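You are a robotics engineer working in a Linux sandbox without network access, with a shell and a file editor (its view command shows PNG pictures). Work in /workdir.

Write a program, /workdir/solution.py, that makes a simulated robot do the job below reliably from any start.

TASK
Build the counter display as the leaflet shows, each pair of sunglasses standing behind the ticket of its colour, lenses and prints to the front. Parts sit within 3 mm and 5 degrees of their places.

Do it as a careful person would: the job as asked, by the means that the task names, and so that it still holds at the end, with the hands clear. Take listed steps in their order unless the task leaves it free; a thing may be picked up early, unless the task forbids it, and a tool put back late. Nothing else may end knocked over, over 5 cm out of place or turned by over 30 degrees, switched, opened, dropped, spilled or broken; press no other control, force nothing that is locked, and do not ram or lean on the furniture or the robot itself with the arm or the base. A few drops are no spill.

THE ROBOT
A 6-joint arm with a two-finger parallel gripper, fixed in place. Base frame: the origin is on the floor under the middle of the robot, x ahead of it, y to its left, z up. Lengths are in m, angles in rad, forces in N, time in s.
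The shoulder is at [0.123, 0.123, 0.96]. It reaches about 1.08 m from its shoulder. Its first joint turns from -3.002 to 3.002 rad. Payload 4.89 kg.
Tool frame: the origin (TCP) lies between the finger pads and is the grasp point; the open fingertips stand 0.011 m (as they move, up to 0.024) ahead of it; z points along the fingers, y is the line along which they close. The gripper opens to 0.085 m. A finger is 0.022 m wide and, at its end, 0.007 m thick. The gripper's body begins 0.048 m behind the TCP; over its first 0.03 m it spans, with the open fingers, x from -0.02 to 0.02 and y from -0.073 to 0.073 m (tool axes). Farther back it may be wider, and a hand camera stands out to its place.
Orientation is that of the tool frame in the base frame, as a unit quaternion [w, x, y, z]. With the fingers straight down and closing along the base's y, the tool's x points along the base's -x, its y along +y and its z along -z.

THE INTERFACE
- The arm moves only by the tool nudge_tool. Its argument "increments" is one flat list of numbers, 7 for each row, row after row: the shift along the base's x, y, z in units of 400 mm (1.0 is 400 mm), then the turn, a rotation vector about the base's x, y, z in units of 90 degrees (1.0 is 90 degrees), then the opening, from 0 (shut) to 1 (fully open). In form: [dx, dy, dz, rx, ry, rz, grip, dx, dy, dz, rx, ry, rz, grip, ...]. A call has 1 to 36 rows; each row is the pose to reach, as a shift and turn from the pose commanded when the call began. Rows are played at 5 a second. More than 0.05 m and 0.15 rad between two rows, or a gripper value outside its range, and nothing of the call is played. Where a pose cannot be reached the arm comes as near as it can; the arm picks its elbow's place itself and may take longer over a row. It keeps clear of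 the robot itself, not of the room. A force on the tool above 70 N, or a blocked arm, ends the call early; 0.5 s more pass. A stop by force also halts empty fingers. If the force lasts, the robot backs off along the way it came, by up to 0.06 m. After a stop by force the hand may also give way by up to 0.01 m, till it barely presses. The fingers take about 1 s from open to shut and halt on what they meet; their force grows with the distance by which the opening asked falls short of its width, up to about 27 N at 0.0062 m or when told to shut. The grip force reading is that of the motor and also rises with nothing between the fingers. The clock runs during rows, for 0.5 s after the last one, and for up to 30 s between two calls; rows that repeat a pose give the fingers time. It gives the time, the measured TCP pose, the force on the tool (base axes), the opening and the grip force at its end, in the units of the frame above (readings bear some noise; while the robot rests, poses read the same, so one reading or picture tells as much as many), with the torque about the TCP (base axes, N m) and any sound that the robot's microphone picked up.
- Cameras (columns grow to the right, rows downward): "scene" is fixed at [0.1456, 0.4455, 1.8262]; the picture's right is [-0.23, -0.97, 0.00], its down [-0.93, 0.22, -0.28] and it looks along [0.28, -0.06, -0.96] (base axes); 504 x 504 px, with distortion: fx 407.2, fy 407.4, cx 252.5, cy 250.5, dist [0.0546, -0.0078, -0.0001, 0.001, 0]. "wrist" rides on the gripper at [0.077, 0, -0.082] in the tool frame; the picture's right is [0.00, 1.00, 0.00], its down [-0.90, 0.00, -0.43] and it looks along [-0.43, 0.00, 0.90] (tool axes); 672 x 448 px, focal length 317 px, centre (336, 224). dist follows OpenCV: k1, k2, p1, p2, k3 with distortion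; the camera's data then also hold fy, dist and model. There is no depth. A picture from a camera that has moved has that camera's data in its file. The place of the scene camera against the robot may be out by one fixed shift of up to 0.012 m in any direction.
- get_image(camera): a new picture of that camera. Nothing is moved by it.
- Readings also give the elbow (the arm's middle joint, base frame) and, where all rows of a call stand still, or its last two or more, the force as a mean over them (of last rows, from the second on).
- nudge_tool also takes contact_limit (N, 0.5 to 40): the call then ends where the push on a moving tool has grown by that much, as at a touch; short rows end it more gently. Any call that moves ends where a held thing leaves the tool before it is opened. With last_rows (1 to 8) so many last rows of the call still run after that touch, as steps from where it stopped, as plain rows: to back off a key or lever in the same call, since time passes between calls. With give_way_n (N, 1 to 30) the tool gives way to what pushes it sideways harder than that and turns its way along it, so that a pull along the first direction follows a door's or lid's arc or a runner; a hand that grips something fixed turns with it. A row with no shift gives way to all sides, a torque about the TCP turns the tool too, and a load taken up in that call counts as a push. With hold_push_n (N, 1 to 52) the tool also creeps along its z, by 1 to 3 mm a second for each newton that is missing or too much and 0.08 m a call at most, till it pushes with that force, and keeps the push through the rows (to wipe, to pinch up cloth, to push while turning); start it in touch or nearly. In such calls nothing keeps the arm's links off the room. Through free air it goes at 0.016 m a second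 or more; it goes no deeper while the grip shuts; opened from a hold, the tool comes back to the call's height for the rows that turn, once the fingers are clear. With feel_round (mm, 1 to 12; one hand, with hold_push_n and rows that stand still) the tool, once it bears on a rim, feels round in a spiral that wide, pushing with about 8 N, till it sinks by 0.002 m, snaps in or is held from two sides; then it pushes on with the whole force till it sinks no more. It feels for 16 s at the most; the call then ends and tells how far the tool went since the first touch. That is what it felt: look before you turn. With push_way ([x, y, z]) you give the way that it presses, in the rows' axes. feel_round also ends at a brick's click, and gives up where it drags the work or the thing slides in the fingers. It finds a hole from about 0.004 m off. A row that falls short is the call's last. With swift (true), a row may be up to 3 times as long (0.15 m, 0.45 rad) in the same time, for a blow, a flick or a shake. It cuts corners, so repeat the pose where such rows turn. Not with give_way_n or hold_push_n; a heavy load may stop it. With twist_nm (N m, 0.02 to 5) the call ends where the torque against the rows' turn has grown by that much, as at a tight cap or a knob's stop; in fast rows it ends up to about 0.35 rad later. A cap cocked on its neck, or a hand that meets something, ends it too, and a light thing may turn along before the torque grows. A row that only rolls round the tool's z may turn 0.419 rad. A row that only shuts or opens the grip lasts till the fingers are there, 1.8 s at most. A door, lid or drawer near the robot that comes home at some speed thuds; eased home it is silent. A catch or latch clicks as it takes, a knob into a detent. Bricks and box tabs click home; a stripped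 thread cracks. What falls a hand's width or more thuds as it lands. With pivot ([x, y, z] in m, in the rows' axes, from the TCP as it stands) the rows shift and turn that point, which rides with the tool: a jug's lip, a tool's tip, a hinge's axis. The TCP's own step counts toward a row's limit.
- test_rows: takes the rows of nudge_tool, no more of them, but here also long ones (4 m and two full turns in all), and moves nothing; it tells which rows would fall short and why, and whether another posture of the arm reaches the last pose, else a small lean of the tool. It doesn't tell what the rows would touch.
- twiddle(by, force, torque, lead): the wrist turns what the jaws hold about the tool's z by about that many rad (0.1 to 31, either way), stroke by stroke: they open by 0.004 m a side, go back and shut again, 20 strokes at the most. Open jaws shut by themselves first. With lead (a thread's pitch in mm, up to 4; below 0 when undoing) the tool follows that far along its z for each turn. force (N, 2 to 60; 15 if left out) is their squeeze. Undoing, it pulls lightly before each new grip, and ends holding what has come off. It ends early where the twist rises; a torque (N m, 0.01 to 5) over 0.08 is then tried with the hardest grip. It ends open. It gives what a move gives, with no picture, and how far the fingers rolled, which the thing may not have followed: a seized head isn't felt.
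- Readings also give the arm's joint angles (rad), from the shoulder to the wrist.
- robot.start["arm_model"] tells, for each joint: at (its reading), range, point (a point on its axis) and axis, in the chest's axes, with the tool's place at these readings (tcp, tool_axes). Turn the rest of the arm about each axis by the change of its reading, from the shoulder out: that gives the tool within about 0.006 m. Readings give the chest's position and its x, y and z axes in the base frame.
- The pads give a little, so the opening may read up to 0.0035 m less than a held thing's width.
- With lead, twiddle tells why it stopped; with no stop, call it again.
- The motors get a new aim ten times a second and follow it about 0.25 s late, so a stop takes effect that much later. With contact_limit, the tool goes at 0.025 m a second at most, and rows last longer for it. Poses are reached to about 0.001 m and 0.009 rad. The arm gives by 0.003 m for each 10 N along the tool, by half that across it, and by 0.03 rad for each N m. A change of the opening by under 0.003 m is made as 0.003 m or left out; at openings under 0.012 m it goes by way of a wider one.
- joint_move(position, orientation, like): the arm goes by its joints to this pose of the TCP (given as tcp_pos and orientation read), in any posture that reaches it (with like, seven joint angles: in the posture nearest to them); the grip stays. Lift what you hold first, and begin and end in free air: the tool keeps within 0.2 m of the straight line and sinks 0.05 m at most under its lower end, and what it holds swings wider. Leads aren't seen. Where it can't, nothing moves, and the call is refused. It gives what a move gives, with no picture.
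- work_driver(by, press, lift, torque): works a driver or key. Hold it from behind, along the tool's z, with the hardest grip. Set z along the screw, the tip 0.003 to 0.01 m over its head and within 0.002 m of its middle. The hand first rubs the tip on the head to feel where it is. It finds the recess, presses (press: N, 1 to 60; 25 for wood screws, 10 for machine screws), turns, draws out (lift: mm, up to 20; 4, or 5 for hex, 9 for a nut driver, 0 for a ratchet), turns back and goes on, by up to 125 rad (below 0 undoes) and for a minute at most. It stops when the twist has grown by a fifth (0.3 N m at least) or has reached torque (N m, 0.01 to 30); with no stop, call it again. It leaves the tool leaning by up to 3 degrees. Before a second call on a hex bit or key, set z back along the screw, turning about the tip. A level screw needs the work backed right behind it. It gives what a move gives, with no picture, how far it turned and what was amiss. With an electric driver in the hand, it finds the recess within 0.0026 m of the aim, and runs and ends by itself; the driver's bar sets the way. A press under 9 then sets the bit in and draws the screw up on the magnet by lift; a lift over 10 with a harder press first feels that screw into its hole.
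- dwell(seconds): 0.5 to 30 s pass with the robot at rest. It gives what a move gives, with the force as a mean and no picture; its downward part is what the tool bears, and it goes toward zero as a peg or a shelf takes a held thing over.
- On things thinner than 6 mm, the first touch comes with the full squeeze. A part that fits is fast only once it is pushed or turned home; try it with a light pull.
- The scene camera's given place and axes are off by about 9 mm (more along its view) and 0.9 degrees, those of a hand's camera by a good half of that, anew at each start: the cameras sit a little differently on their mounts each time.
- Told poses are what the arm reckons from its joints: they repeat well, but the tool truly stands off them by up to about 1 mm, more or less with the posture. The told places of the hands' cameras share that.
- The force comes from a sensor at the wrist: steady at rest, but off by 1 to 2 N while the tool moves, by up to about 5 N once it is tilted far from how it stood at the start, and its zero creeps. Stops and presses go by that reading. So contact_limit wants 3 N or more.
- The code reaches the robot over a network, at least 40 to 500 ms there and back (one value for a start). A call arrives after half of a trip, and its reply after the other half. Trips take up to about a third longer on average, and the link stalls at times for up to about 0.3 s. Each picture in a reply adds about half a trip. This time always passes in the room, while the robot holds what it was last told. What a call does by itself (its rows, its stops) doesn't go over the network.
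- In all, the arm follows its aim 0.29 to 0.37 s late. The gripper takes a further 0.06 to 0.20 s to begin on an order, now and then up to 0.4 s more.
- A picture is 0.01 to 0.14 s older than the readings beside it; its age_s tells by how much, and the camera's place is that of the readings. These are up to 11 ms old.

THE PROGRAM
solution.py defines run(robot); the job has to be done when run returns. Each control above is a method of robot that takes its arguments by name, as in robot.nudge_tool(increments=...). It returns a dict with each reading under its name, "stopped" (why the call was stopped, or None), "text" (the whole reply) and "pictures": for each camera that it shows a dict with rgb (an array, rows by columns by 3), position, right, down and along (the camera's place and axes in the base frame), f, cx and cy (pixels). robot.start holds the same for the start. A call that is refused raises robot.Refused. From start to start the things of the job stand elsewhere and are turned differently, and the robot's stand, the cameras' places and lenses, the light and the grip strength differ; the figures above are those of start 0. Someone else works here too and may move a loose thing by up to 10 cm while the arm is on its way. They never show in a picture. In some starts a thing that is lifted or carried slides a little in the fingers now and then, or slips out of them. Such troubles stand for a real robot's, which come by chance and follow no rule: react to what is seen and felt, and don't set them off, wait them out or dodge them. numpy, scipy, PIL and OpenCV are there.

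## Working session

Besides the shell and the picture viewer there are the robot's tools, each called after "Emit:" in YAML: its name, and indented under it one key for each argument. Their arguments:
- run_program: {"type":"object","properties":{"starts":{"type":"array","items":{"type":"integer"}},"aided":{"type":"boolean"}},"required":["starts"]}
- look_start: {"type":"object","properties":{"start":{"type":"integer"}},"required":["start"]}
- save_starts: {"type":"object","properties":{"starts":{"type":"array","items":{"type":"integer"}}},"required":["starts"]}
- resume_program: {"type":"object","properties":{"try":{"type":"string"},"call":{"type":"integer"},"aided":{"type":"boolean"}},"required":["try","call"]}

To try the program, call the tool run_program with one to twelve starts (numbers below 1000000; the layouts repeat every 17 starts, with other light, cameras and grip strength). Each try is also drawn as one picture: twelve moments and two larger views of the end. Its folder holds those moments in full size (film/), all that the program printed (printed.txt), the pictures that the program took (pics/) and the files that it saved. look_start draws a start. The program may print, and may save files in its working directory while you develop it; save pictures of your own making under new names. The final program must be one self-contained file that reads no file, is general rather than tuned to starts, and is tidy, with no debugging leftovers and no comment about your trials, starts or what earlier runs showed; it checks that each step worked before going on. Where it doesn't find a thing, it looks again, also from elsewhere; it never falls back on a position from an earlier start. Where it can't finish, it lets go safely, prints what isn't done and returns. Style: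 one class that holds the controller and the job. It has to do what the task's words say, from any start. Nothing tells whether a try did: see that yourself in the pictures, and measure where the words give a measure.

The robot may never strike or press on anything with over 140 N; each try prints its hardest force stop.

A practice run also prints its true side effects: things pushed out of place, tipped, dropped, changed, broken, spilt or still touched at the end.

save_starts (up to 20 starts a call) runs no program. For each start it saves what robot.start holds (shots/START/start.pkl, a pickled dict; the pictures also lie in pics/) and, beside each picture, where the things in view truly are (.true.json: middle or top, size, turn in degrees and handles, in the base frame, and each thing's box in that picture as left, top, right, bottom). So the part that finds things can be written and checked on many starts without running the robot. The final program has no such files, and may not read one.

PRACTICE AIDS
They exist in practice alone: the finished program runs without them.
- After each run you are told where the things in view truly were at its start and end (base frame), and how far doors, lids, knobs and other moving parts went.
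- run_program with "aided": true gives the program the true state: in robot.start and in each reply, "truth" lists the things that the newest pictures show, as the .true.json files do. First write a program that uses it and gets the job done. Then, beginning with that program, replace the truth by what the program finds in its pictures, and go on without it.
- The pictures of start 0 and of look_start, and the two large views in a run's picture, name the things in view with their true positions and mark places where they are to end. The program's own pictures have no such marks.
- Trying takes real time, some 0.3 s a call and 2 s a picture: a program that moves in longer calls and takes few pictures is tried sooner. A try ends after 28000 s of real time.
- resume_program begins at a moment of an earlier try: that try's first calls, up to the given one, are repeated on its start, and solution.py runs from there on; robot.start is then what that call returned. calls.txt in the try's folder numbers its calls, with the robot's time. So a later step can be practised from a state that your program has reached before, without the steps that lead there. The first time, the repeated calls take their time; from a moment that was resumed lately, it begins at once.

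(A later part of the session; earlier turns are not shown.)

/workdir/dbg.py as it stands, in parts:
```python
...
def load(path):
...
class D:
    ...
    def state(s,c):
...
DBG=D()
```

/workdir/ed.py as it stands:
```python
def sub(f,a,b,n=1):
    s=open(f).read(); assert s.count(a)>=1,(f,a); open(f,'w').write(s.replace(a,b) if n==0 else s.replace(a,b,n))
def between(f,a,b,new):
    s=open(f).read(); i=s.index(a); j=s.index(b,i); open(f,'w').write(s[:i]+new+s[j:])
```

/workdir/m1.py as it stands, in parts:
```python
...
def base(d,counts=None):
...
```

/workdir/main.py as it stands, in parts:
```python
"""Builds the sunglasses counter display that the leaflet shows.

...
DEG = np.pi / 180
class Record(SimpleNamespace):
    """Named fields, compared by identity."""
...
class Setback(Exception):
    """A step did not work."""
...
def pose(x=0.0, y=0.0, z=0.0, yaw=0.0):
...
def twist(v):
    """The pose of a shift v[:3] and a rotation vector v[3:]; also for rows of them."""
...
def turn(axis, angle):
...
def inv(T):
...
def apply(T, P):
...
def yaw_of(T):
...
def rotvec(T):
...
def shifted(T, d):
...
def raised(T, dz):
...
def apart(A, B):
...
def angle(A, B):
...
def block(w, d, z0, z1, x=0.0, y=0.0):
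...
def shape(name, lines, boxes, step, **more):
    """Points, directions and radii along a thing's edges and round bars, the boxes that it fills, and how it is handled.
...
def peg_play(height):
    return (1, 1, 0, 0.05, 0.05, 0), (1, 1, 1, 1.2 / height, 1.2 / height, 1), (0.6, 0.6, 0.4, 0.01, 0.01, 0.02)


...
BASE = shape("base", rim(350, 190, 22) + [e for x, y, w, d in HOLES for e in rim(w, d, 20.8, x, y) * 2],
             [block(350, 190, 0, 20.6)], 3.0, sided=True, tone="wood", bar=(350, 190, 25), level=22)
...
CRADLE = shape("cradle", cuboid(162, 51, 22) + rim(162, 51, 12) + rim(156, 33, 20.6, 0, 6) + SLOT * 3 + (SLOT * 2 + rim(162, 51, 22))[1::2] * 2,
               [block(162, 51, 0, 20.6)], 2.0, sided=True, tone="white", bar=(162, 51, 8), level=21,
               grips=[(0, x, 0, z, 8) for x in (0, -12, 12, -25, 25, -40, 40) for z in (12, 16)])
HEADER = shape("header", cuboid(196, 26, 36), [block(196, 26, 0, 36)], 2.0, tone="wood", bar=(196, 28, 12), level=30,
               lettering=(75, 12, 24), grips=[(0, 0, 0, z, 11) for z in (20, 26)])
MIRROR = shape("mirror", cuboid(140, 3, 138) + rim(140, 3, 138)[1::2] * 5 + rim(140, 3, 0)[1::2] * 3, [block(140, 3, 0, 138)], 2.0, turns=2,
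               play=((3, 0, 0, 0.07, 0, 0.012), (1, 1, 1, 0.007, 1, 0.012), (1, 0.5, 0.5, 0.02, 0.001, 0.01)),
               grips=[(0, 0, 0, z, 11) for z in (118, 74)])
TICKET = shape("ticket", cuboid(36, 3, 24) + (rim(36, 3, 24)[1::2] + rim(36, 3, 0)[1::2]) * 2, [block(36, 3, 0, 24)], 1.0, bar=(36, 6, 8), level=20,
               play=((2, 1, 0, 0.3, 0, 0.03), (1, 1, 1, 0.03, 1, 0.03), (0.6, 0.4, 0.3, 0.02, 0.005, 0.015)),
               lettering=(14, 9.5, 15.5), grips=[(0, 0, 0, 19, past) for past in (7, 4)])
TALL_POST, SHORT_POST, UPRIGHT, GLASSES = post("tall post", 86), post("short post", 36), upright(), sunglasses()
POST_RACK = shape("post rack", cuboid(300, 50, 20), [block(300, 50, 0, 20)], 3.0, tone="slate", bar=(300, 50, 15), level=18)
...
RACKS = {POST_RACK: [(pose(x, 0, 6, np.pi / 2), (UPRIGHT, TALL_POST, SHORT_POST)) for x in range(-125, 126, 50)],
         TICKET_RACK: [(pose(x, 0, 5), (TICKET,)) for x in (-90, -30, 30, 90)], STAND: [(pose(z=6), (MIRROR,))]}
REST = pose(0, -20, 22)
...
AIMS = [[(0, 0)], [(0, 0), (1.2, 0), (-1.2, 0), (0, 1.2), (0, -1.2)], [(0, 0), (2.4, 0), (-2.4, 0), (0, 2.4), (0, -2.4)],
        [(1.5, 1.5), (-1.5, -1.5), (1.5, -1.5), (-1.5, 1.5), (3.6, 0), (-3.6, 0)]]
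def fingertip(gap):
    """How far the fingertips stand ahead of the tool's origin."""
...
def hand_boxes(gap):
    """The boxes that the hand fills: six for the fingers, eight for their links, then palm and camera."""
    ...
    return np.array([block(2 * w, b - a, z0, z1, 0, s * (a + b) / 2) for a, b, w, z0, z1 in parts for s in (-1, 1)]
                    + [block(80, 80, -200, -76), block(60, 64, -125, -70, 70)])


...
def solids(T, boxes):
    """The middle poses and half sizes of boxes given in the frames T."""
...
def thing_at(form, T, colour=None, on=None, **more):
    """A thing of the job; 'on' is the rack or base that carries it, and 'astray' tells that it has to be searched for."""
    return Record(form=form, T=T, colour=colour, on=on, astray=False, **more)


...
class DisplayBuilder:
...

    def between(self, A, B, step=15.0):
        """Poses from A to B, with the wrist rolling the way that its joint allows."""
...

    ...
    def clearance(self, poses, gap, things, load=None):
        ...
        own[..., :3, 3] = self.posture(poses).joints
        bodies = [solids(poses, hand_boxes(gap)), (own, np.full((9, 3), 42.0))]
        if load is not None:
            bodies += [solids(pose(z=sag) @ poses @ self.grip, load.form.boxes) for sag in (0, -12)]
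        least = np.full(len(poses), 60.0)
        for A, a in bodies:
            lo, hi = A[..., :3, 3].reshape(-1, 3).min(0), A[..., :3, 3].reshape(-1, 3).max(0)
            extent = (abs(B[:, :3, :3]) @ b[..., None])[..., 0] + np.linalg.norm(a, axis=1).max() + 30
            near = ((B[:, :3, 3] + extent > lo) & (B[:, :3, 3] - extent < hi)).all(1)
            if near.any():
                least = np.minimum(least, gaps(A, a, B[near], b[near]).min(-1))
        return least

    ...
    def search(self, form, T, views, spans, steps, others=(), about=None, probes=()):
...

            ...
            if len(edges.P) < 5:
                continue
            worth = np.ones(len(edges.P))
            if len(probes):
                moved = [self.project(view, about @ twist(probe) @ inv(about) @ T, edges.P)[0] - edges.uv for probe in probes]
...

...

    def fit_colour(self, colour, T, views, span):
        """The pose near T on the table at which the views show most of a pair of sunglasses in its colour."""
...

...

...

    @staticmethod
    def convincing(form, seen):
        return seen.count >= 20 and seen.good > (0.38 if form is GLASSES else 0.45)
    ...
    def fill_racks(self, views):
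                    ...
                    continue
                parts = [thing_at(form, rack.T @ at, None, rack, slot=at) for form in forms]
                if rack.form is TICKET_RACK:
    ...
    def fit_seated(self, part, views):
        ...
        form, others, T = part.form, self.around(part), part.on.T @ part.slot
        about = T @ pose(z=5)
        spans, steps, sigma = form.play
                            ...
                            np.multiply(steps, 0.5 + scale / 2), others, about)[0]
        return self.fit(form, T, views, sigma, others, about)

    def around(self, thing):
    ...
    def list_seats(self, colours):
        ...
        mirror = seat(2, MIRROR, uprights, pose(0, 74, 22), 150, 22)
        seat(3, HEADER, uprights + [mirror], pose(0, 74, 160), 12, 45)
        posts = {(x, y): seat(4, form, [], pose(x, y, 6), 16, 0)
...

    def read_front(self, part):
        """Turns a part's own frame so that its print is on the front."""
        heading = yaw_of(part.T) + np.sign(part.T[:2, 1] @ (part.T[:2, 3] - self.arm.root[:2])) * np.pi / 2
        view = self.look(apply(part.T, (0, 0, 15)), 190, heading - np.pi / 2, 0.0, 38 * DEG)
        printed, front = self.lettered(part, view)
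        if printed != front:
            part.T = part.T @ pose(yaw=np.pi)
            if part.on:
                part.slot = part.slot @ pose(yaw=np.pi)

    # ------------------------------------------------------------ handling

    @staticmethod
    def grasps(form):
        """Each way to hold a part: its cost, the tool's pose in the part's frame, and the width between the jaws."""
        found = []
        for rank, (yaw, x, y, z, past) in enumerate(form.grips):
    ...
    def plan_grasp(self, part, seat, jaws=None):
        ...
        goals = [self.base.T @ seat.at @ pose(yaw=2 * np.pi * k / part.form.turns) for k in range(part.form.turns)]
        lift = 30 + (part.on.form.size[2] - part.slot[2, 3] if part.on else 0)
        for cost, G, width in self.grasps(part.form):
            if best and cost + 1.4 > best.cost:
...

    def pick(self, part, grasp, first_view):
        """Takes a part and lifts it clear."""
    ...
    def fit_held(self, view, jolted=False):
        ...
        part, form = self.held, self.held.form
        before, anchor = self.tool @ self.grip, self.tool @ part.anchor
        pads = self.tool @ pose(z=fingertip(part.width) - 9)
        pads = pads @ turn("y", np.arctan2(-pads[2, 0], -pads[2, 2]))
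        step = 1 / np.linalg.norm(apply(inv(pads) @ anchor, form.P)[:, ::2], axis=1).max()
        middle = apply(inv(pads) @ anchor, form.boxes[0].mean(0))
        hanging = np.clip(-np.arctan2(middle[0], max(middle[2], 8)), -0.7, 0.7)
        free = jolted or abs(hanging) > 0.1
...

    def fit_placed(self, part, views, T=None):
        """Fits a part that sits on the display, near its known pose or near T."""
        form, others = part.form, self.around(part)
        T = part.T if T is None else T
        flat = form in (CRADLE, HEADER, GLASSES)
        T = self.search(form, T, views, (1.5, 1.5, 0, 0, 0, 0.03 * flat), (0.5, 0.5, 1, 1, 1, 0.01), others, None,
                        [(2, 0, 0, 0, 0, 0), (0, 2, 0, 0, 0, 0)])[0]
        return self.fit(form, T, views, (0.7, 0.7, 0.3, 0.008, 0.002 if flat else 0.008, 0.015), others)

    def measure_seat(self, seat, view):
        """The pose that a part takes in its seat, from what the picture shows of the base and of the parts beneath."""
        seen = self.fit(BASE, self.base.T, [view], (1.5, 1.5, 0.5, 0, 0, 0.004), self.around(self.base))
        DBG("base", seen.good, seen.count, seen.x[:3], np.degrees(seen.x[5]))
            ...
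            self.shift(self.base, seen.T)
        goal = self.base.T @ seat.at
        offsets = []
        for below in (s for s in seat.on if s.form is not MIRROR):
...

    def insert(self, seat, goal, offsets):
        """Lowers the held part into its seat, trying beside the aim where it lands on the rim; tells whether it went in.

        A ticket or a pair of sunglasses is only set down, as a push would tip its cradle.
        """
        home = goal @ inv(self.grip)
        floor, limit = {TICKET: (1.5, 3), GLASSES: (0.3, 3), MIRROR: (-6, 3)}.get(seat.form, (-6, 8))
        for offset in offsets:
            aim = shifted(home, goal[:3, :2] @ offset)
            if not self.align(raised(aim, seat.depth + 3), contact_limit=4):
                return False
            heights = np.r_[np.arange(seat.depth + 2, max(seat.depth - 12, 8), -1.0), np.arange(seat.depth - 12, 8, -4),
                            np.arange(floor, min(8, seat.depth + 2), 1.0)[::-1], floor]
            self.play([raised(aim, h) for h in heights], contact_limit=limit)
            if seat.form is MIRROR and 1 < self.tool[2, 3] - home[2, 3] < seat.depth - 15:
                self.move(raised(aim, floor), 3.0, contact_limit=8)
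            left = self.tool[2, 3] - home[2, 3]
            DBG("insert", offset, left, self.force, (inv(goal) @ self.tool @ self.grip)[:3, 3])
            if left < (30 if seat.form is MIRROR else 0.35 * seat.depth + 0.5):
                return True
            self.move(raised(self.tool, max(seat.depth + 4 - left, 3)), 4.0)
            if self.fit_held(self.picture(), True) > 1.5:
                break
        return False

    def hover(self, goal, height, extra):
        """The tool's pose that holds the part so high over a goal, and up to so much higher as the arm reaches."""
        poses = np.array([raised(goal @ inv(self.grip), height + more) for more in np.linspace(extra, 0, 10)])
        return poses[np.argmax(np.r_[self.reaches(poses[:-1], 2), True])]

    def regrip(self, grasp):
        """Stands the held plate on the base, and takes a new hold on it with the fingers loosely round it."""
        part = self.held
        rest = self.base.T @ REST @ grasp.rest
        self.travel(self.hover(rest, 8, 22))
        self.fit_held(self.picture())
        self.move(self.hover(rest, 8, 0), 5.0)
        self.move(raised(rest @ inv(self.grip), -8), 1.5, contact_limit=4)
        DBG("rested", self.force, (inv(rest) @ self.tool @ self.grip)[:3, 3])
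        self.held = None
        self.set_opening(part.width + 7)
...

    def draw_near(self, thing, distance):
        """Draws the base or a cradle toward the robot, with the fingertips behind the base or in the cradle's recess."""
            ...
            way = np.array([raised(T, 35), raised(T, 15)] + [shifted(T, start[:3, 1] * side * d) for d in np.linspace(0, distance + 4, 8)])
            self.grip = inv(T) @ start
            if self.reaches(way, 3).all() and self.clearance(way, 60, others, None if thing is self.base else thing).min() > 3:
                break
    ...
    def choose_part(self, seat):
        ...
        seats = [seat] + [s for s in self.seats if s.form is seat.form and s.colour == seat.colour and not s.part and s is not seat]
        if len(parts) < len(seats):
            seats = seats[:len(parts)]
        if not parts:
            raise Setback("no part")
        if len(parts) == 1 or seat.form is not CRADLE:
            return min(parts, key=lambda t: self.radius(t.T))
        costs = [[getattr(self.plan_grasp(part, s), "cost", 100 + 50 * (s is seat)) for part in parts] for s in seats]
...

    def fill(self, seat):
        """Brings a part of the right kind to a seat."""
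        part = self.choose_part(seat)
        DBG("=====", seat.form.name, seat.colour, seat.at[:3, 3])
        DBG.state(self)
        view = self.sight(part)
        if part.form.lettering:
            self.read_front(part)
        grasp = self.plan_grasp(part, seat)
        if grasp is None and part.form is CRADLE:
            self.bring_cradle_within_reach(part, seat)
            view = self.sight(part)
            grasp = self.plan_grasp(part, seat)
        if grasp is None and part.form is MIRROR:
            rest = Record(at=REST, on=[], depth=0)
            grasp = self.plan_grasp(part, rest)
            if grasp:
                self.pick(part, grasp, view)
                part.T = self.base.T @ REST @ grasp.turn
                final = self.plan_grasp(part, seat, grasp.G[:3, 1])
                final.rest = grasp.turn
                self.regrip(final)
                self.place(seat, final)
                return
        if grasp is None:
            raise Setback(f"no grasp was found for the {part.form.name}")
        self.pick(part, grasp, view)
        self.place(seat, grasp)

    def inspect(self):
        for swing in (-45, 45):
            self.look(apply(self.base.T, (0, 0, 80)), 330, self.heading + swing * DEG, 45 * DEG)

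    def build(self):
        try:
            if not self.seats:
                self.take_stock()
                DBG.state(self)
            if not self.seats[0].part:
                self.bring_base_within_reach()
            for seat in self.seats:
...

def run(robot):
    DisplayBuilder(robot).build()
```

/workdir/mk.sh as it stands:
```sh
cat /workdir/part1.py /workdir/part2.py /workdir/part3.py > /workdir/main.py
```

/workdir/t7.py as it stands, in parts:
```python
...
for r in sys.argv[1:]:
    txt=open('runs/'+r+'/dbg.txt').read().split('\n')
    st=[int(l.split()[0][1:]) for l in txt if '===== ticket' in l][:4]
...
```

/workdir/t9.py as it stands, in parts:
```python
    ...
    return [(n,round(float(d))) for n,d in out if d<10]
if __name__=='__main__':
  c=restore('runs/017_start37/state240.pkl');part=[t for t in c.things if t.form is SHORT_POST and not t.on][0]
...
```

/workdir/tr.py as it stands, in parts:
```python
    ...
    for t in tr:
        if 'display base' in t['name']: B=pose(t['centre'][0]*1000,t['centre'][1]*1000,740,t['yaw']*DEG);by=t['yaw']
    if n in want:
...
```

View /workdir/v/a.png

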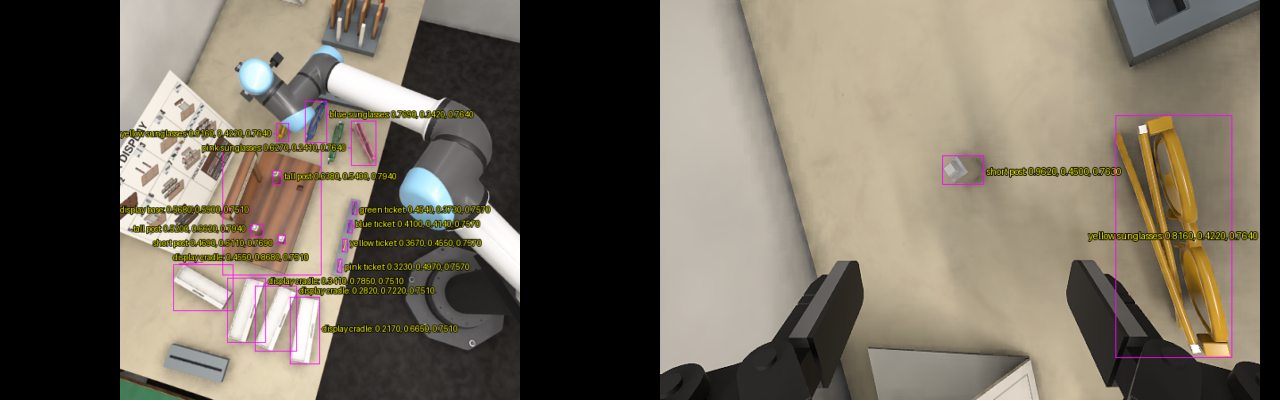

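```bash
cd /workdir
python3 - <<'E'
from ed import *
# ---- part 1
sub('part1.py','for z in (118, 74)])','for z in (118, 98, 87, 80)])')
sub('part1.py','''+ [block(80, 80, -200, -76), block(60, 64, -125, -70, 70)])''','''+ [block(40, 40, -76, -48), block(80, 80, -200, -76), block(60, 64, -125, -70, 70)])''')
sub('part1.py','return (1, 1, 0, 0.05, 0.05, 0), (1, 1, 1, 1.2 / height, 1.2 / height, 1), (0.6, 0.6, 0.4, 0.01, 0.01, 0.02)',
 'return (1, 1, 0, 9 / height, 9 / height, 0), (1, 1, 1, 1.3 / height, 1.3 / height, 1), (0.6, 0.6, 0.4, 0.01, 0.01, 0.02)')
sub('part1.py','play=((2, 1, 0, 0.3, 0, 0.03), (1, 1, 1, 0.03, 1, 0.03), (0.6, 0.4, 0.3, 0.02, 0.005, 0.015))','play=((2, 0, 0, 0.33, 0, 0.03), (1, 1, 1, 0.03, 1, 0.03), (0.6, 0.15, 0.2, 0.03, 0.005, 0.015))')
sub('part1.py','''    """A thing of the job; 'on' is the rack or base that carries it, and 'astray' tells that it has to be searched for."""
    return Record(form=form, T=T, colour=colour, on=on, astray=False, **more)''','''    """A thing of the job.

    on, slot, sunk: the rack or base that carries it, its pose on that, and how deep it sits.
    astray: it has to be searched for. failed: the grasps that did not work on it.
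    """
    return Record(**dict(dict(slot=None, sunk=0.0), **more), form=form, T=T, colour=colour, on=on, astray=False, failed=[])


def middle(form, T):
    """The level frame at the middle of a shape."""
    return pose(*apply(T, (0, 0, form.size[2] / 2)), yaw_of(T))''')
# ---- part 2
sub('part2.py','''        bodies = [solids(poses, hand_boxes(gap)), (own, np.full((9, 3), 42.0))]
        if load is not None:
            bodies += [solids(pose(z=sag) @ poses @ self.grip, load.form.boxes) for sag in (0, -12)]
        least = np.full(len(poses), 60.0)
        for A, a in bodies:''','''        bodies = [(*solids(poses, hand_boxes(gap)), 0), (own, np.zeros((9, 3)), 48)]
        if load is not None:
            bodies += [(*solids(pose(z=sag) @ poses @ self.grip, load.form.boxes), 0) for sag in (0, -12)]
        least = np.full(len(poses), 60.0)
        for A, a, radius in bodies:''')
sub('part2.py','np.linalg.norm(a, axis=1).max() + 30','np.linalg.norm(a, axis=1).max() + radius + 30')
sub('part2.py','gaps(A, a, B[near], b[near]).min(-1))','gaps(A, a, B[near], b[near]).min(-1) - radius)')
sub('part2.py','''    def between(self, A, B''','''    def highest(self, T, extra):
        """The pose T, raised by as much of the extra height as the arm reaches."""
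        poses = np.array([raised(T, more) for more in np.linspace(extra, 0, 10)])
        return poses[np.argmax(np.r_[self.reaches(poses[:-1], 2), True])]

    def between(self, A, B''')
sub('part2.py','''    def fit_colour(self''','''    def fit_free(self, thing, T, views):
        """Fits a thing in all six freedoms, beginning at T."""
        form, others, half = thing.form, self.around(thing), pose(z=thing.form.size[2] / 2)
        plain = [self.in_colour(view, thing.colour) for view in views]
        steps = np.r_[1, 1, 1, [2 / np.hypot(*np.delete(form.size, k)) for k in range(3)]]
        spans = np.minimum(5 * steps, (3, 3, 3, 0.2, 0.2, 0.2))
        for freedoms in ((0, 2, 4), (1, 2, 3), (0, 1, 5)) * 2:
            T = self.search(form, T, plain, spans * np.isin(range(6), freedoms), steps, others, T @ half)[0]
        return self.weigh(thing, self.fit(form, T, views, steps, others, T @ half), views)

    def weigh(self, thing, seen, views):
        """Adds to a fit how well the views bear it out, and spoils it where the thing's colour is missing."""
        form, others = thing.form, self.around(thing)
        plain = [self.in_colour(view, thing.colour) for view in views if thing.colour]
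        seen.worth = self.search(form, seen.T, views + plain, (0,) * 6, (1,) * 6, others)[1]
        if thing.colour:
            cover = np.concatenate([sample(self.tone(v, thing.colour), self.visible(v, form, seen.T, others).uv) for v in views])
            seen.cover = cover.mean() if len(cover) else 0
            if seen.cover < 0.2:
                seen.good = seen.worth = 0.0
        return seen

    def fit_colour(self''')
# ---- part 3
sub('part3.py','parts = [thing_at(form, rack.T @ at, None, rack, slot=at) for form in forms]','parts = [thing_at(form, rack.T @ at, None, rack, slot=at, sunk=rack.form.size[2] - at[2, 3]) for form in forms]')
sub('part3.py','''        return self.fit(form, T, views, sigma, others, about)
''','''        return self.weigh(part, self.fit(form, T, views, sigma, others, about), views)
''')
sub('part3.py','about = T @ pose(z=5)','about = T @ pose(z=4)')
sub('part3.py','pose(0, 74, 160), 12, 45)','pose(0, 74, 162), 10, 45)')
sub('part3.py','''    def read_front(self, part):''','''    def recover(self, part):
        """Finds a part that has slipped or sits askew: in or over the slot that it was in, or on the table."""
        form, spot = part.form, middle(part.form, part.T)[:3, 3]
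        self.move(self.within_reach(raised(self.tool, 25)))
        spot[2] = min(spot[2], (part.on.T @ part.slot)[2, 3] + form.size[2] / 2 if part.on else self.table + 20)
        part.T = pose(*spot[:2], spot[2] - form.size[2] / 2, yaw_of(part.T))
        views = [self.look(spot, distance, None, pitch * DEG, roll * DEG) for distance, pitch, roll in ((300, 5, 0), (220, 15, 25), (220, 15, -25))]
        tries = []
        if part.on:
            self.locate(part.on, views)
            slot = part.on.T @ part.slot
            if part.on.form in RACKS:
                tries.append((self.fit_seated(part, views), 0.05, part.on))
                slot = tries[0][0].T
            tries += [(self.fit_free(part, raised(slot, h), views), 0, part.on) for h in np.arange(0, part.sunk, 4)]
        if form.tone or part.colour:
            for thing in self.find(form, views, part.T, np.add(form.bar[0], (300, 300)), 2, part.colour, self.around(part)):
                tries.append((self.weigh(part, self.refine(form, thing.T, views, part.colour, self.around(part), 2.0), views), 0.05, None))
        DBG("NOTE recover", [(seen.good, seen.worth, on is not None, (inv(part.T) @ seen.T)[:3, 3], np.degrees(np.arccos(min(seen.T[2, 2], 1)))) for seen, _, on in tries])
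        tries = [(seen.worth + bonus, seen.T, on) for seen, bonus, on in tries if self.convincing(form, seen)]
        if not tries:
            raise Setback(f"the {form.name} was not found again")
        _, part.T, part.on = max(tries, key=lambda t: t[0])
        part.astray = False

    def read_front(self, part):''')
between('part3.py','    def read_front','    # ------------------------------------------------------------ handling','''    def read_front(self, part):
        """Turns a part's own frame so that its print is on the front."""
        heading = yaw_of(part.T) + np.sign(part.T[:2, 1] @ (part.T[:2, 3] - self.arm.root[:2])) * np.pi / 2
        for side in (-1, 1):
            view = self.look(apply(part.T, (0, 0, 15)), 190, heading - np.pi / 2, 0.0, -38 * DEG * side)
            printed, front = self.lettered(part, view)
            if printed:
                break
        else:
            raise Setback(f"no print was seen on the {part.form.name}")
        if not front:
            part.T = part.T @ pose(yaw=np.pi)
            if part.on:
                part.slot = part.slot @ pose(yaw=np.pi)

''')
sub('part3.py','''        lift = 30 + (part.on.form.size[2] - part.slot[2, 3] if part.on else 0)
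''','''        lift = 30 + (part.sunk if part.on else 0)
''')
sub('part3.py','''                continue
            supports = [self.base]''','''                continue
            cost += 4 * sum(np.allclose(G, other) for other in part.failed)
            supports = [self.base]''')
between('part3.py','    def pick(self','    @staticmethod\n    def headroom','''    def close_on(self, part, grasp):
        """Comes down round a part and shuts the fingers on it."""
        form = part.form
        DBG("grasp", grasp.cost, grasp.G[:3, 3], np.degrees(np.arccos(-grasp.G[2, 2])), grasp.opening)
        above = self.headroom(part, part.T @ grasp.G, grasp.opening) + 22
        self.travel(self.within_reach(raised(part.T @ grasp.G, above)), grasp.opening)
        views = [self.picture()]
        sigma = (1.2, 1.2, 0.3, 0.004, 0.004, 0.02) if part.on else (2, 2, 0.3, 0, 0, 4 / form.size[0])
        seen = self.weigh(part, self.fit(form, part.T, views, sigma, self.around(part), middle(form, part.T)), views)
        DBG("pregrasp", seen.good, seen.count, getattr(seen, "cover", ""), seen.x[:3], np.degrees(seen.x[3:]))
        if not self.convincing(form, seen) and form is not MIRROR:
            raise Setback(f"the {form.name} is no longer where it was")
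        part.T = seen.T
        T = part.T @ grasp.G
        self.move(self.within_reach(raised(T, above - 14)), 8.0)
        if self.move(T, 4.0, contact_limit=8) or apart(self.tool, T) < 2:
            self.set_opening(0)
            DBG("gripped", self.gap, grasp.width, self.force, (inv(T) @ self.tool)[:3, 3])
            if max(grasp.width - 5, 0.6 * grasp.width - 1) < self.gap < grasp.width + 3:
                self.take_hold(part, grasp)
                return
            self.set_opening(grasp.opening)
        part.failed.append(grasp.G)
        self.move(self.within_reach(raised(T, above)), 8.0)
        raise Setback(f"the fingers did not get hold of the {form.name}")

    def take_hold(self, part, grasp):
        """Notes how a part sits in the fingers that have just shut on it; they square it up between them."""
        miss = inv(self.tool) @ part.T @ grasp.G
        self.grip = twist(np.r_[miss[:3, 3], rotvec(miss)] * (1, 0, 1, 0, 1, 0)) @ inv(grasp.G)
        self.held, part.width = part, grasp.width
        seen = self.fit(part.form, self.tool @ self.grip, [self.picture()], (0.6, 0.5, 0.05, 0.003, 0.002, 0.003), self.around(part), self.pads())
        DBG("anchor", seen.good, seen.count, seen.x[:3], np.degrees(seen.x[4]))
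        if self.convincing(part.form, seen):
            self.grip = inv(self.tool) @ seen.T
        part.anchor = self.grip

    def pick(self, part, grasp):
        """Takes a part and lifts it clear."""
        self.close_on(part, grasp)
        self.move(shifted(self.tool, (part.T[:3, 2] if part.on else np.eye(3)[2]) * grasp.lift), 6.0)
        slide = self.fit_held(self.picture())
        if slide > 3 or part.form is MIRROR:
            self.move(self.highest(self.tool, 20), 6.0)

    def pads(self):
        """The frame between the pads that hold a part, with its z plumb down."""
        T = self.tool @ pose(z=fingertip(self.held.width) - 9)
        return T @ turn("y", np.arctan2(-T[2, 0], -T[2, 2]))

''')
sub('part3.py','''        before, anchor = self.tool @ self.grip, self.tool @ part.anchor
        pads = self.tool @ pose(z=fingertip(part.width) - 9)
        pads = pads @ turn("y", np.arctan2(-pads[2, 0], -pads[2, 2]))
''','''        before, anchor, pads = self.tool @ self.grip, self.tool @ part.anchor, self.pads()
''')
sub('part3.py','''        middle = apply(inv(pads) @ anchor, form.boxes[0].mean(0))
        hanging = np.clip(-np.arctan2(middle[0], max(middle[2], 8)), -0.7, 0.7)''','''        weight = apply(inv(pads) @ anchor, form.boxes[0].mean(0))
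        hanging = np.clip(-np.arctan2(weight[0], max(weight[2], 8)), -0.7, 0.7)
        jolted = jolted and form is not TICKET''')
sub('part3.py','''        return self.fit(form, T, views, (0.7, 0.7, 0.3, 0.008, 0.002 if flat else 0.008, 0.015), others)
''','''        return self.weigh(part, self.fit(form, T, views, (0.7, 0.7, 0.3, 0.008, 0.002 if flat else 0.008, 0.015), others), views)

    def fit_base(self, views):
        """Corrects the base's pose by what the views show of it; tells whether it is there."""
        seen = self.fit(BASE, self.base.T, views, (1.5, 1.5, 0.5, 0, 0, 0.004), self.around(self.base))
        DBG("base", seen.good, seen.count, seen.x[:3], np.degrees(seen.x[5]))
        if self.convincing(BASE, seen) and seen.count >= 80:
            self.shift(self.base, seen.T)
        return self.convincing(BASE, seen)
''')
between('part3.py','''        seen = self.fit(BASE, self.base.T, [view], (1.5''','''        goal = self.base.T @ seat.at
        offsets''','''        found = self.fit_base([view])
''')
sub('part3.py','''    def fit_placed(self, part, views, T=None):
        """Fits a part that sits on the display, near its known pose or near T."""
        form, others = part.form, self.around(part)
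        T = part.T if T is None else T
        flat = form in (CRADLE, HEADER, GLASSES)
        T = self.search(form, T,''','''    def fit_placed(self, part, views):
        """Fits a part that sits on the display, near its known pose."""
        form, others = part.form, self.around(part)
        flat = form in (CRADLE, HEADER, GLASSES)
        T = self.search(form, part.T,''')
between('part3.py','    def insert(self','    def draw_near','''    def insert(self, seat, goal, offsets):
        """Lowers the held part into its seat, trying beside the aim where it lands on the rim; tells whether it went in.

        A ticket or a pair of sunglasses is not pushed, as that would tip its cradle.
        """
        form, depth, home = seat.form, seat.depth, goal @ inv(self.grip)
        floor, limit = {GLASSES: (0.3, 3), MIRROR: (-6, 3)}.get(form, (-6, 8))
        done = 30 if form is MIRROR else 0.35 * depth + 0.5
        for offset in offsets:
            aim = shifted(home, goal[:3, :2] @ offset)
            if not self.align(raised(aim, depth + 3), contact_limit=4):
                return False
            if form is TICKET:
                self.play([raised(aim, depth - 0.7)] * 3, contact_limit=3)
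                DBG("insert", offset, self.tool[2, 3] - home[2, 3], self.force, (inv(goal) @ self.tool @ self.grip)[:3, 3])
                if self.let_sink():
                    return True
            else:
                heights = np.r_[np.arange(depth + 2, max(depth - 12, 8), -1.0), np.arange(depth - 12, 8, -4),
                                np.arange(floor, min(8, depth + 2), 1.0)[::-1], floor]
                self.play([raised(aim, h) for h in heights], contact_limit=limit)
                for _ in range(2):
                    left = self.tool[2, 3] - home[2, 3]
                    if form is GLASSES or not 2 < left < depth - 1:
                        break
                    DBG("push on", left, (inv(goal) @ self.tool @ self.grip)[:2, 3])
                    self.move(raised(self.tool, floor - left), 3.0 if form is MIRROR else 1.0, contact_limit=limit + 3)
                DBG("insert", offset, self.tool[2, 3] - home[2, 3], self.force, (inv(goal) @ self.tool @ self.grip)[:3, 3])
                if self.tool[2, 3] - home[2, 3] < done:
                    return True
            self.move(raised(self.tool, max(depth + 4 - self.tool[2, 3] + home[2, 3], 3)), 4.0)
            if self.fit_held(self.picture(), True) > 1.5:
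                break
        return False

    def let_sink(self):
        """Loosens the fingers round a ticket at the mouth of its slot; tells whether it sank, and takes it again if not."""
        part, self.held = self.held, None
        T = self.tool @ self.grip
        self.set_opening(part.width + 3.5)
        view = self.in_colour(self.picture(), part.colour)
        seen, score = self.search(TICKET, raised(T, -3), [view], (0, 1.5, 5, 0.06, 0, 0), (0.5, 0.5, 0.5, 0.06, 1, 1), (), None, [(0, 0, 3, 0, 0, 0)])
        DBG("sank", T[2, 3] - seen[2, 3], score, self.gap)
        if T[2, 3] - seen[2, 3] < 2:
            self.set_opening(0)
            self.held = part
        return self.held is None

    def hover(self, goal, height, extra=0.0):
        """The tool's pose that holds the part so high over a goal, and up to so much higher as the arm reaches."""
        return self.highest(raised(goal @ inv(self.grip), height), extra)

    def lower_onto(self, goal, depth=0.0):
        """Carries the held part over a resting pose and lowers it until it touches."""
        self.travel(self.hover(goal, depth + 8, 25))
        self.fit_held(self.picture())
        self.move(raised(goal @ inv(self.grip), -6), 2.0, contact_limit=4)
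        DBG("rested", self.force, (inv(goal) @ self.tool @ self.grip)[:3, 3])

    def let_go(self, part, T):
        """Opens the fingers round a part that rests at T, and lifts them clear."""
        part.T, self.held = T, None
        self.set_opening(max(part.width + 7, 13))
        self.move(self.within_reach(raised(self.tool, self.headroom(part, self.tool, self.opening) + 18)), 8.0)

    def regrip(self, grasp):
        """Stands the held plate on the base, and takes a new hold on it with the fingers loosely round it."""
        part, rest = self.held, self.base.T @ REST @ grasp.rest
        self.lower_onto(rest)
        self.held = None
        self.set_opening(part.width + 7)
        self.move(rest @ grasp.G, 4.0, contact_limit=8)
        self.set_opening(0)
        part.T = rest
        self.take_hold(part, grasp)
        self.move(raised(self.tool, 25), 6.0)
        self.fit_held(self.picture())

    def place(self, seat, grasp):
        """Carries the held part to its seat, puts it in and lets go."""
        part = self.held
        for offsets in AIMS:
            beside = self.base.T @ pose(0, -seat.aside) @ seat.at @ grasp.turn
            self.travel(self.hover(beside, seat.depth + 8, 20))
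            self.fit_held(self.picture())
            jolted = not self.move(self.hover(beside, seat.depth + 8), 5.0, contact_limit=4)
            view = self.picture()
            if self.fit_held(view, jolted) > 3 or jolted:
                self.move(self.hover(beside, seat.depth + 8), 5.0, contact_limit=4)
                view = self.picture()
            goal = self.measure_seat(seat, view)
            if goal is None:
                self.sight(self.base)
                continue
            goal = goal @ grasp.turn
            if self.move(self.hover(goal, seat.depth + 8), 5.0, contact_limit=4) and self.insert(seat, goal, offsets):
                break
            self.move(self.within_reach(raised(self.tool, 12)), 4.0)
            self.fit_held(self.picture(), True)
        else:
            part.failed.append(grasp.G)
            raise Setback(f"the {seat.form.name} did not go into its seat")
        part.on, part.slot, part.sunk, seat.part = self.base, seat.at, seat.depth, part
        self.let_go(part, goal @ inv(grasp.turn))

    def sits_right(self, seat, views):
        """Measures a part in its seat, and tells whether it lies within the tolerance."""
        part, ideal = seat.part, self.base.T @ seat.at
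        seen = self.fit_placed(part, views)
        free = max((self.fit_free(part, raised(seen.T, h), views) for h in (0, min(seat.depth, 10) / 2)), key=lambda fit: fit.worth)
        show = lambda s: (s.good, s.worth, (inv(middle(part.form, ideal)) @ middle(part.form, s.T))[:3, 3], np.degrees(rotvec(inv(ideal) @ s.T)))
        DBG("placed", part.form.name, seen.count, show(seen), show(free))
        if free.worth > seen.worth + 0.04:
            seen = free
        if not self.convincing(part.form, seen):
            return seen.count < 20
        part.T = seen.T
        return apart(middle(part.form, ideal), middle(part.form, seen.T)) < 3.5 and angle(ideal, seen.T) < 3.5 * DEG

    def check(self, seat):
        """Looks at a part in its seat from two sides; the cradle under it is set level if it has tipped."""
        part = seat.part
        views = [self.picture(), self.look(middle(part.form, part.T)[:3, 3], 170 + part.form.size[2] / 2, self.heading, 20 * DEG)]
        self.fit_base(views)
        for below in seat.on:
            if below.form is CRADLE and not self.sits_right(below, views):
                DBG("NOTE cradle off")
        if not self.sits_right(seat, views):
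            DBG("NOTE askew")

    def put_away(self):
        """Sets the held part down where it came from."""
        part = self.held
        goal = part.on.T @ part.slot if part.on else part.origin
        self.lower_onto(goal, part.sunk if part.on else 0)
        self.let_go(part, goal)

''')
sub('part3.py','''            self.grip = inv(T) @ start
            if self.reaches(way, 3).all() and self.clearance(way, 60, others, None if thing is self.base else thing).min() > 3:''','''            if self.reaches(way, 3).all() and self.clearance(way, 60, others).min() > 3:''')
between('part3.py','    def fill(self','def run(robot)','''    def fill(self, seat):
        """Brings a part of the right kind to a seat."""
        part = self.choose_part(seat)
        DBG("=====", seat.form.name, seat.colour, seat.at[:3, 3])
        DBG.state(self)
        if part.astray:
            self.recover(part)
        else:
            self.sight(part)
        if part.form.lettering:
            self.read_front(part)
        grasp = self.plan_grasp(part, seat)
        if grasp is None and part.form is CRADLE:
            self.bring_cradle_within_reach(part, seat)
            self.sight(part)
            grasp = self.plan_grasp(part, seat)
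        part.origin = part.T
        if grasp is None and part.form is MIRROR:
            first = self.plan_grasp(part, Record(at=REST, on=[], depth=0))
            if first:
                self.pick(part, first)
                part.T = self.base.T @ REST @ first.turn
                grasp = self.plan_grasp(part, seat, first.G[:3, 1])
                grasp.rest = first.turn
                self.regrip(grasp)
        elif grasp:
            self.pick(part, grasp)
        if grasp is None:
            raise Setback(f"no grasp was found for the {part.form.name}")
        self.place(seat, grasp)
        self.check(seat)

    def inspect(self):
        for swing in (-45, 45):
            self.look(apply(self.base.T, (0, 0, 80)), 330, self.heading + swing * DEG, 45 * DEG)

    def build(self):
        try:
            if not self.seats:
                self.take_stock()
                DBG.state(self)
            if not self.seats[0].part:
                self.bring_base_within_reach()
            for seat in self.seats:
                for attempt in range(4):
                    try:
                        if not seat.part and all(s.part for s in seat.on):
                            self.fill(seat)
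                        break
                    except Setback as setback:
                        DBG("SETBACK", setback)
                        if self.held:
                            self.put_away()
                else:
                    print("Not done:", seat.form.name)
            DBG.state(self)
            self.inspect()
        except Setback as setback:
            print("Not done:", setback)


''')
sub('part3.py','''        if len(parts) < len(seats):
            seats = seats[:len(parts)]
        if not parts:
            raise Setback("no part")
        if len(parts) == 1 or seat.form is not CRADLE:
            return min(parts, key=lambda t: self.radius(t.T))''','''        if len(parts) == 1 or seat.form is not CRADLE or any(t.astray for t in parts):
            return min(parts, key=lambda t: (not t.astray, self.radius(t.T)))''')
E
sh mk.sh; python3 -c "
import main
for f in (main.MIRROR,main.CRADLE,main.HEADER,main.GLASSES,main.UPRIGHT,main.TICKET): print(f.name,len(main.DisplayBuilder.grasps(f)))"
cat > sm.py <<'E'
# sm.py run... : only the unusual
import sys,re,glob,numpy as np,rec
from main import pose,apply,inv,DEG
def nums(s): return [float(x) for x in re.findall(r'-?\d+\.?\d*',s)]
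SEAT={'ticket':[(x,y-25.5,z+27) for x in(-85,85) for y,z in((-56,42),(16,92))],'cradle':[(x,y-6,z+11) for x in(-85,85) for y,z in((-56,42),(16,92))],'sunglasses':[(x,y,z+39.7) for x in(-85,85) for y,z in((-56,42),(16,92))],
 'upright':[(-75,74,89),(75,74,89)],'acrylic mirror':[(0,74,91)],'tall post':[(-85,16,54),(85,16,54)],'short post':[(-85,-56,29),(85,-56,29)]}
def score(d):
    L=rec.read(d);seen={};B=None
    for a,k,r in L[-14:]:
        tr=r.get('truth') or [];tr=tr['things'] if isinstance(tr,dict) else tr
        for t in tr:
            if 'display base' in t['name']: B=pose(t['centre'][0]*1000,t['centre'][1]*1000,740,t['yaw']*DEG);by=t['yaw']
        for t in tr:
            kind=[k for k in SEAT if k in t['name']]
            if kind and B is not None:
                p=apply(inv(B),np.array(t['centre'])*1000);e=p-np.array(SEAT[kind[0]]);i=np.argmin(np.linalg.norm(e,axis=1))
                sym={'upright':180,'acrylic mirror':180,'tall post':90,'short post':90}.get(kind[0],360)
                seen[(t['name'],i if kind[0] not in('ticket','sunglasses') else 0)]=(e[i],(t['yaw']-by+sym/2)%sym-sym/2,t.get('tilt',0))
    bad=['%s %s yaw%.0f tilt%s'%(k[0],np.round(e,0),y,t) for k,(e,y,t) in seen.items() if np.linalg.norm(e)>2.6 or abs(y)>3 or t>2]
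    if seen: print('  truth n=%d bad=%d'%(len(seen),len(bad)),'; '.join(bad[:3]))
if __name__=='__main__':
  for d in [d for a in sys.argv[1:] for d in sorted(glob.glob('runs/'+a+'*'))]:
    print('==',d[5:],open(d+'/printed.txt').read().strip()[-300:].replace('\n',' | '));cur='';ins=[];out=[]
    def flush():
        global ins,out
        if len(ins)>1 or out: print(' ',cur,'ins',' '.join(ins[:9]),'|',' | '.join(out)[:420])
        ins=[];out=[]
    last=''
    for l in open(d+'/dbg.txt'):
        l=l.strip();w=l.split()
        if len(w)<2: continue
        if '=====' in l: flush();cur=w[0]+' '+' '.join(x for x in w[2:4] if x!='None' and x[0]!='[')
        elif w[1]=='insert': ins.append('%.0f'%nums(l.split(')')[1])[0])
        elif w[1]=='sank':
            if not 4.5<float(w[2])<8: out.append(l)
        elif 'SLID' in l: v=nums(l.split('(')[-1]);out.append('%s slid%s x%.1f z%.1f r%.0f g%.2f'%(w[0],'J' if ' J ' in l else '',v[2],v[4],v[5],v[1]))
        elif w[1]=='placed': last=l
        elif 'NOTE askew' in l or 'NOTE cradle' in l: out.append(last)
        elif w[1] in('SETBACK','moved?','draw','NOTE') and 'costs' not in l: out.append(l[:200 if 'recover' in l else 90])
        elif w[1]=='travel' and nums(l.split(None,4)[4])[0]<-2: out.append(l)
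    flush();score(d)
E
```

```text
mirror 56
cradle 404
header 50
sunglasses 260
upright 60
ticket 60
```

Emit:
run_program:
  starts: [36,35,37,34]
  aided: true

```text
start 36: the program crashed; ended at 1076 s after 554 calls; force stops 0; side effects: show green ticket is still touched; picture: runs/018_start36/film.png
truly, at the start (base frame, m): display base middle [0.573, 0.646, 0.751], turned -40.0 degrees; short post middle [0.87, 0.245, 0.763], turned -169.0 degrees; display cradle middle [0.149, 0.735, 0.751], turned -44.0 degrees; blue ticket middle [0.396, 0.455, 0.757], turned -38.0 degrees; blue sunglasses middle [0.737, 0.419, 0.764], turned -48.0 degrees; short post middle [0.823, 0.164, 0.763], turned -64.0 degrees; display cradle middle [0.26, 0.738, 0.751], turned -38.0 degrees; yellow ticket middle [0.348, 0.491, 0.757], turned -38.0 degrees; yellow sunglasses middle [0.824, 0.503, 0.764], turned -51.0 degrees; tall post middle [0.768, 0.272, 0.794], turned -44.0 degrees; display cradle middle [0.33, 0.826, 0.751], turned -63.0 degrees; pink ticket middle [0.301, 0.528, 0.757], turned -38.0 degrees; pink sunglasses middle [0.577, 0.272, 0.764], turned -75.0 degrees; tall post middle [0.803, 0.308, 0.794], turned -44.0 degrees; display cradle middle [0.428, 0.945, 0.751], turned 35.0 degrees; green ticket middle [0.443, 0.418, 0.757], turned -38.0 degrees
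truly, at the end (base frame, m): display base middle [0.545, 0.613, 0.751], turned -40.0 degrees; display cradle middle [0.572, 0.511, 0.793], turned -40.0 degrees; blue ticket middle [0.428, 0.605, 0.809], turned -40.0 degrees; display cradle middle [0.617, 0.566, 0.843], turned -40.0 degrees; yellow ticket middle [0.559, 0.496, 0.809], turned -40.0 degrees; yellow sunglasses middle [0.824, 0.503, 0.764], turned -51.0 degrees; display cradle middle [0.44, 0.62, 0.793], turned -40.0 degrees; pink ticket middle [0.475, 0.659, 0.859], turned -39.0 degrees; pink sunglasses middle [0.577, 0.272, 0.764], turned -75.0 degrees; display cradle middle [0.487, 0.675, 0.843], turned -39.0 degrees; green ticket middle [0.604, 0.551, 0.875], turned -40.0 degrees; green sunglasses middle [0.68, 0.351, 0.764], turned -50.0 degrees; grooved upright middle [0.535, 0.717, 0.829], turned 140.0 degrees; grooved upright middle [0.65, 0.622, 0.829], turned -40.0 degrees; acrylic mirror middle [0.593, 0.669, 0.831], turned -40.0 degrees; header sign middle [0.592, 0.67, 0.92], turned -40.0 degrees
Not done: ticket
Not done: ticket
Traceback (most recent call last):
  File "solution.py", line 10, in run
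    else: main.run(robot)
          ~~~~~~~~^^^^^^^
  File "/workdir/main.py", line 1557, in run
    DisplayBuilder(robot).build()
    ~~~~~~~~~~~~~~~~~~~~~~~~~~~^^
  File "/workdir/main.py", line 1542, in build
    self.fill(seat)
    ~~~~~~~~~^^^^^^
  File "/workdir/main.py", line 1524, in fill
    self.place(seat, grasp)
    ~~~~~~~~~~^^^^^^^^^^^^^
  File "/workdir/main.py", line 1397, in place
    self.fit_held(self.picture(), True)
    ~~~~~~~~~~~~~^^^^^^^^^^^^^^^^^^^^^^
  File "/workdir/main.py", line 1249, in fit_held
    moved = max((settle(self.search(form, pads @ twist((0, 0, slide, 0, swing, 0)) @ inv(pads) @ anchor, [plain],
ValueError: max() iterable argument is empty

start 35: the program ran to its end; ended at 1277 s after 651 calls; force stops 0; side effects: none; picture: runs/018_start35/film.png
truly, at the start (base frame, m): display base middle [0.661, 0.541, 0.751], turned -48.0 degrees; short post middle [0.916, 0.009, 0.763], turned -103.0 degrees; display cradle middle [0.294, 0.584, 0.751], turned 142.0 degrees; blue ticket middle [0.557, 0.323, 0.757], turned -38.0 degrees; blue sunglasses middle [0.861, 0.281, 0.764], turned -44.0 degrees; short post middle [0.83, 0.162, 0.763], turned -104.0 degrees; display cradle middle [0.349, 0.692, 0.751], turned -41.0 degrees; yellow ticket middle [0.51, 0.36, 0.757], turned -38.0 degrees; yellow sunglasses middle [0.944, 0.339, 0.764], turned -15.0 degrees; tall post middle [0.897, 0.12, 0.794], turned -42.0 degrees; display cradle middle [0.462, 0.748, 0.751], turned -55.0 degrees; pink ticket middle [0.463, 0.397, 0.757], turned -38.0 degrees; pink sunglasses middle [0.677, 0.16, 0.764], turned -47.0 degrees; tall post middle [0.93, 0.157, 0.794], turned -42.0 degrees; display cradle middle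 [0.478, 0.928, 0.751], turned -32.0 degrees; green ticket middle [0.604, 0.286, 0.757], turned -38.0 degrees
truly, at the end (base frame, m): display base middle [0.64, 0.523, 0.751], turned -48.0 degrees; display cradle middle [0.65, 0.418, 0.793], turned -48.0 degrees; blue ticket middle [0.523, 0.532, 0.809], turned -48.0 degrees; blue sunglasses middle [0.543, 0.549, 0.822], turned -49.0 degrees; display cradle middle [0.591, 0.593, 0.843], turned -48.0 degrees; yellow ticket middle [0.635, 0.404, 0.808], turned -48.0 degrees; yellow sunglasses middle [0.654, 0.42, 0.822], turned -48.0 degrees; tall post middle [0.595, 0.597, 0.794], turned -48.0 degrees; display cradle middle [0.537, 0.545, 0.793], turned -48.0 degrees; pink ticket middle [0.576, 0.58, 0.859], turned -48.0 degrees; pink sunglasses middle [0.596, 0.596, 0.872], turned -48.0 degrees; tall post middle [0.709, 0.471, 0.794], turned 42.0 degrees; display cradle middle [0.705, 0.467, 0.843], turned -48.0 degrees; green ticket middle [0.607, 0.29, 0.757], turned -36.0 degrees; green sunglasses middle [0.709, 0.472, 0.872], turned -48.0 degrees; grooved upright middle [0.645, 0.629, 0.829], turned -48.0 degrees
Not done: ticket
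Not done: ticket
Not done: ticket

start 37: the program crashed; ended at 872 s after 442 calls; force stops 0; side effects: show yellow ticket is still touched; picture: runs/018_start37/film.png
truly, at the start (base frame, m): display base middle [0.568, 0.59, 0.751], turned -46.0 degrees; short post middle [0.546, 0.404, 0.763], turned -129.0 degrees; display cradle middle [0.217, 0.665, 0.751], turned -38.0 degrees; blue ticket middle [0.41, 0.414, 0.757], turned -44.0 degrees; blue sunglasses middle [0.769, 0.342, 0.764], turned -50.0 degrees; short post middle [0.962, 0.45, 0.763], turned 154.0 degrees; display cradle middle [0.282, 0.722, 0.751], turned -50.0 degrees; yellow ticket middle [0.367, 0.455, 0.757], turned -44.0 degrees; yellow sunglasses middle [0.816, 0.422, 0.764], turned -48.0 degrees; tall post middle [0.784, 0.189, 0.794], turned -44.0 degrees; display cradle middle [0.341, 0.785, 0.751], turned -43.0 degrees; pink ticket middle [0.323, 0.497, 0.757], turned -44.0 degrees; pink sunglasses middle [0.627, 0.241, 0.764], turned -8.0 degrees; tall post middle [0.819, 0.225, 0.794], turned -44.0 degrees; display cradle middle [0.455, 0.868, 0.751], turned -147.0 degrees; green ticket middle [0.454, 0.373, 0.757], turned -44.0 degrees
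truly, at the end (base frame, m): display base middle [0.567, 0.59, 0.751], turned -46.0 degrees; display cradle middle [0.577, 0.49, 0.787], turned -44.0 degrees; blue ticket middle [0.45, 0.595, 0.809], turned -46.0 degrees; blue sunglasses middle [0.769, 0.342, 0.764], turned -50.0 degrees; display cradle middle [0.464, 0.608, 0.793], turned -46.0 degrees; yellow ticket middle [0.55, 0.457, 0.826], turned -46.0 degrees; yellow sunglasses middle [0.816, 0.422, 0.764], turned -48.0 degrees; display cradle middle [0.516, 0.658, 0.843], turned -46.0 degrees; pink ticket middle [0.323, 0.497, 0.757], turned -43.0 degrees; pink sunglasses middle [0.627, 0.241, 0.764], turned -8.0 degrees; tall post middle [0.638, 0.541, 0.794], turned 44.0 degrees; display cradle middle [0.634, 0.536, 0.843], turned -46.0 degrees; green ticket middle [0.454, 0.373, 0.757], turned -43.0 degrees; green sunglasses middle [0.671, 0.32, 0.764], turned -44.0 degrees; grooved upright middle [0.568, 0.695, 0.829], turned 134.0 degrees; grooved upright middle [0.672, 0.588, 0.829], turned 135.0 degrees
Not done: header
Not done: ticket
Traceback (most recent call last):
  File "solution.py", line 10, in run
    else: main.run(robot)
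          ~~~~~~~~^^^^^^^
  File "/workdir/main.py", line 1557, in run
    DisplayBuilder(robot).build()
    ~~~~~~~~~~~~~~~~~~~~~~~~~~~^^
  File "/workdir/main.py", line 1542, in build
    self.fill(seat)
    ~~~~~~~~~^^^^^^
  File "/workdir/main.py", line 1524, in fill
    self.place(seat, grasp)
    ~~~~~~~~~~^^^^^^^^^^^^^
  File "/workdir/main.py", line 1386, in place
    if self.fit_held(view, jolted) > 3 or jolted:
       ~~~~~~~~~~~~~^^^^^^^^^^^^^^
  File "/workdir/main.py", line 1249, in fit_held
    moved = max((settle(self.search(form, pads @ twist((0, 0, slide, 0, swing, 0)) @ inv(pads) @ anchor, [plain],
ValueError: max() iterable argument is empty

start 34: the program ran to its end; ended at 1367 s after 758 calls; force stops 0; side effects: none; picture: runs/018_start34/film.png
truly, at the start (base frame, m): display base middle [0.502, 0.635, 0.751], turned -46.0 degrees; short post middle [0.904, 0.444, 0.763], turned 64.0 degrees; display cradle middle [0.144, 0.652, 0.751], turned 128.0 degrees; blue ticket middle [0.368, 0.41, 0.757], turned -52.0 degrees; blue sunglasses middle [0.699, 0.359, 0.764], turned -47.0 degrees; short post middle [0.495, 0.35, 0.763], turned 111.0 degrees; display cradle middle [0.191, 0.722, 0.751], turned -44.0 degrees; yellow ticket middle [0.331, 0.457, 0.757], turned -52.0 degrees; yellow sunglasses middle [0.725, 0.447, 0.764], turned -24.0 degrees; tall post middle [0.77, 0.206, 0.794], turned -39.0 degrees; display cradle middle [0.264, 0.787, 0.751], turned -45.0 degrees; pink ticket middle [0.294, 0.504, 0.757], turned -52.0 degrees; pink sunglasses middle [0.595, 0.216, 0.764], turned 106.0 degrees; tall post middle [0.802, 0.244, 0.794], turned -39.0 degrees; display cradle middle [0.377, 0.88, 0.751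], turned 63.0 degrees; green ticket middle [0.405, 0.363, 0.757], turned -52.0 degrees
truly, at the end (base frame, m): display base middle [0.502, 0.635, 0.751], turned -46.0 degrees; display cradle middle [0.518, 0.532, 0.793], turned -46.0 degrees; blue ticket middle [0.385, 0.639, 0.809], turned -45.0 degrees; blue sunglasses middle [0.402, 0.657, 0.822], turned -45.0 degrees; display cradle middle [0.569, 0.583, 0.843], turned -47.0 degrees; yellow ticket middle [0.504, 0.519, 0.809], turned -45.0 degrees; yellow sunglasses middle [0.522, 0.537, 0.822], turned -45.0 degrees; tall post middle [0.454, 0.707, 0.794], turned -46.0 degrees; display cradle middle [0.399, 0.653, 0.793], turned -45.0 degrees; pink ticket middle [0.437, 0.69, 0.859], turned -46.0 degrees; pink sunglasses middle [0.455, 0.707, 0.872], turned -46.0 degrees; tall post middle [0.573, 0.586, 0.794], turned 44.0 degrees; display cradle middle [0.45, 0.703, 0.843], turned -46.0 degrees; green ticket middle [0.555, 0.569, 0.859], turned -47.0 degrees; green sunglasses middle [0.574, 0.587, 0.872], turned -47.0 degrees; grooved upright middle [0.503, 0.741, 0.829], turned 134.0 degrees
Not done: ticket
```

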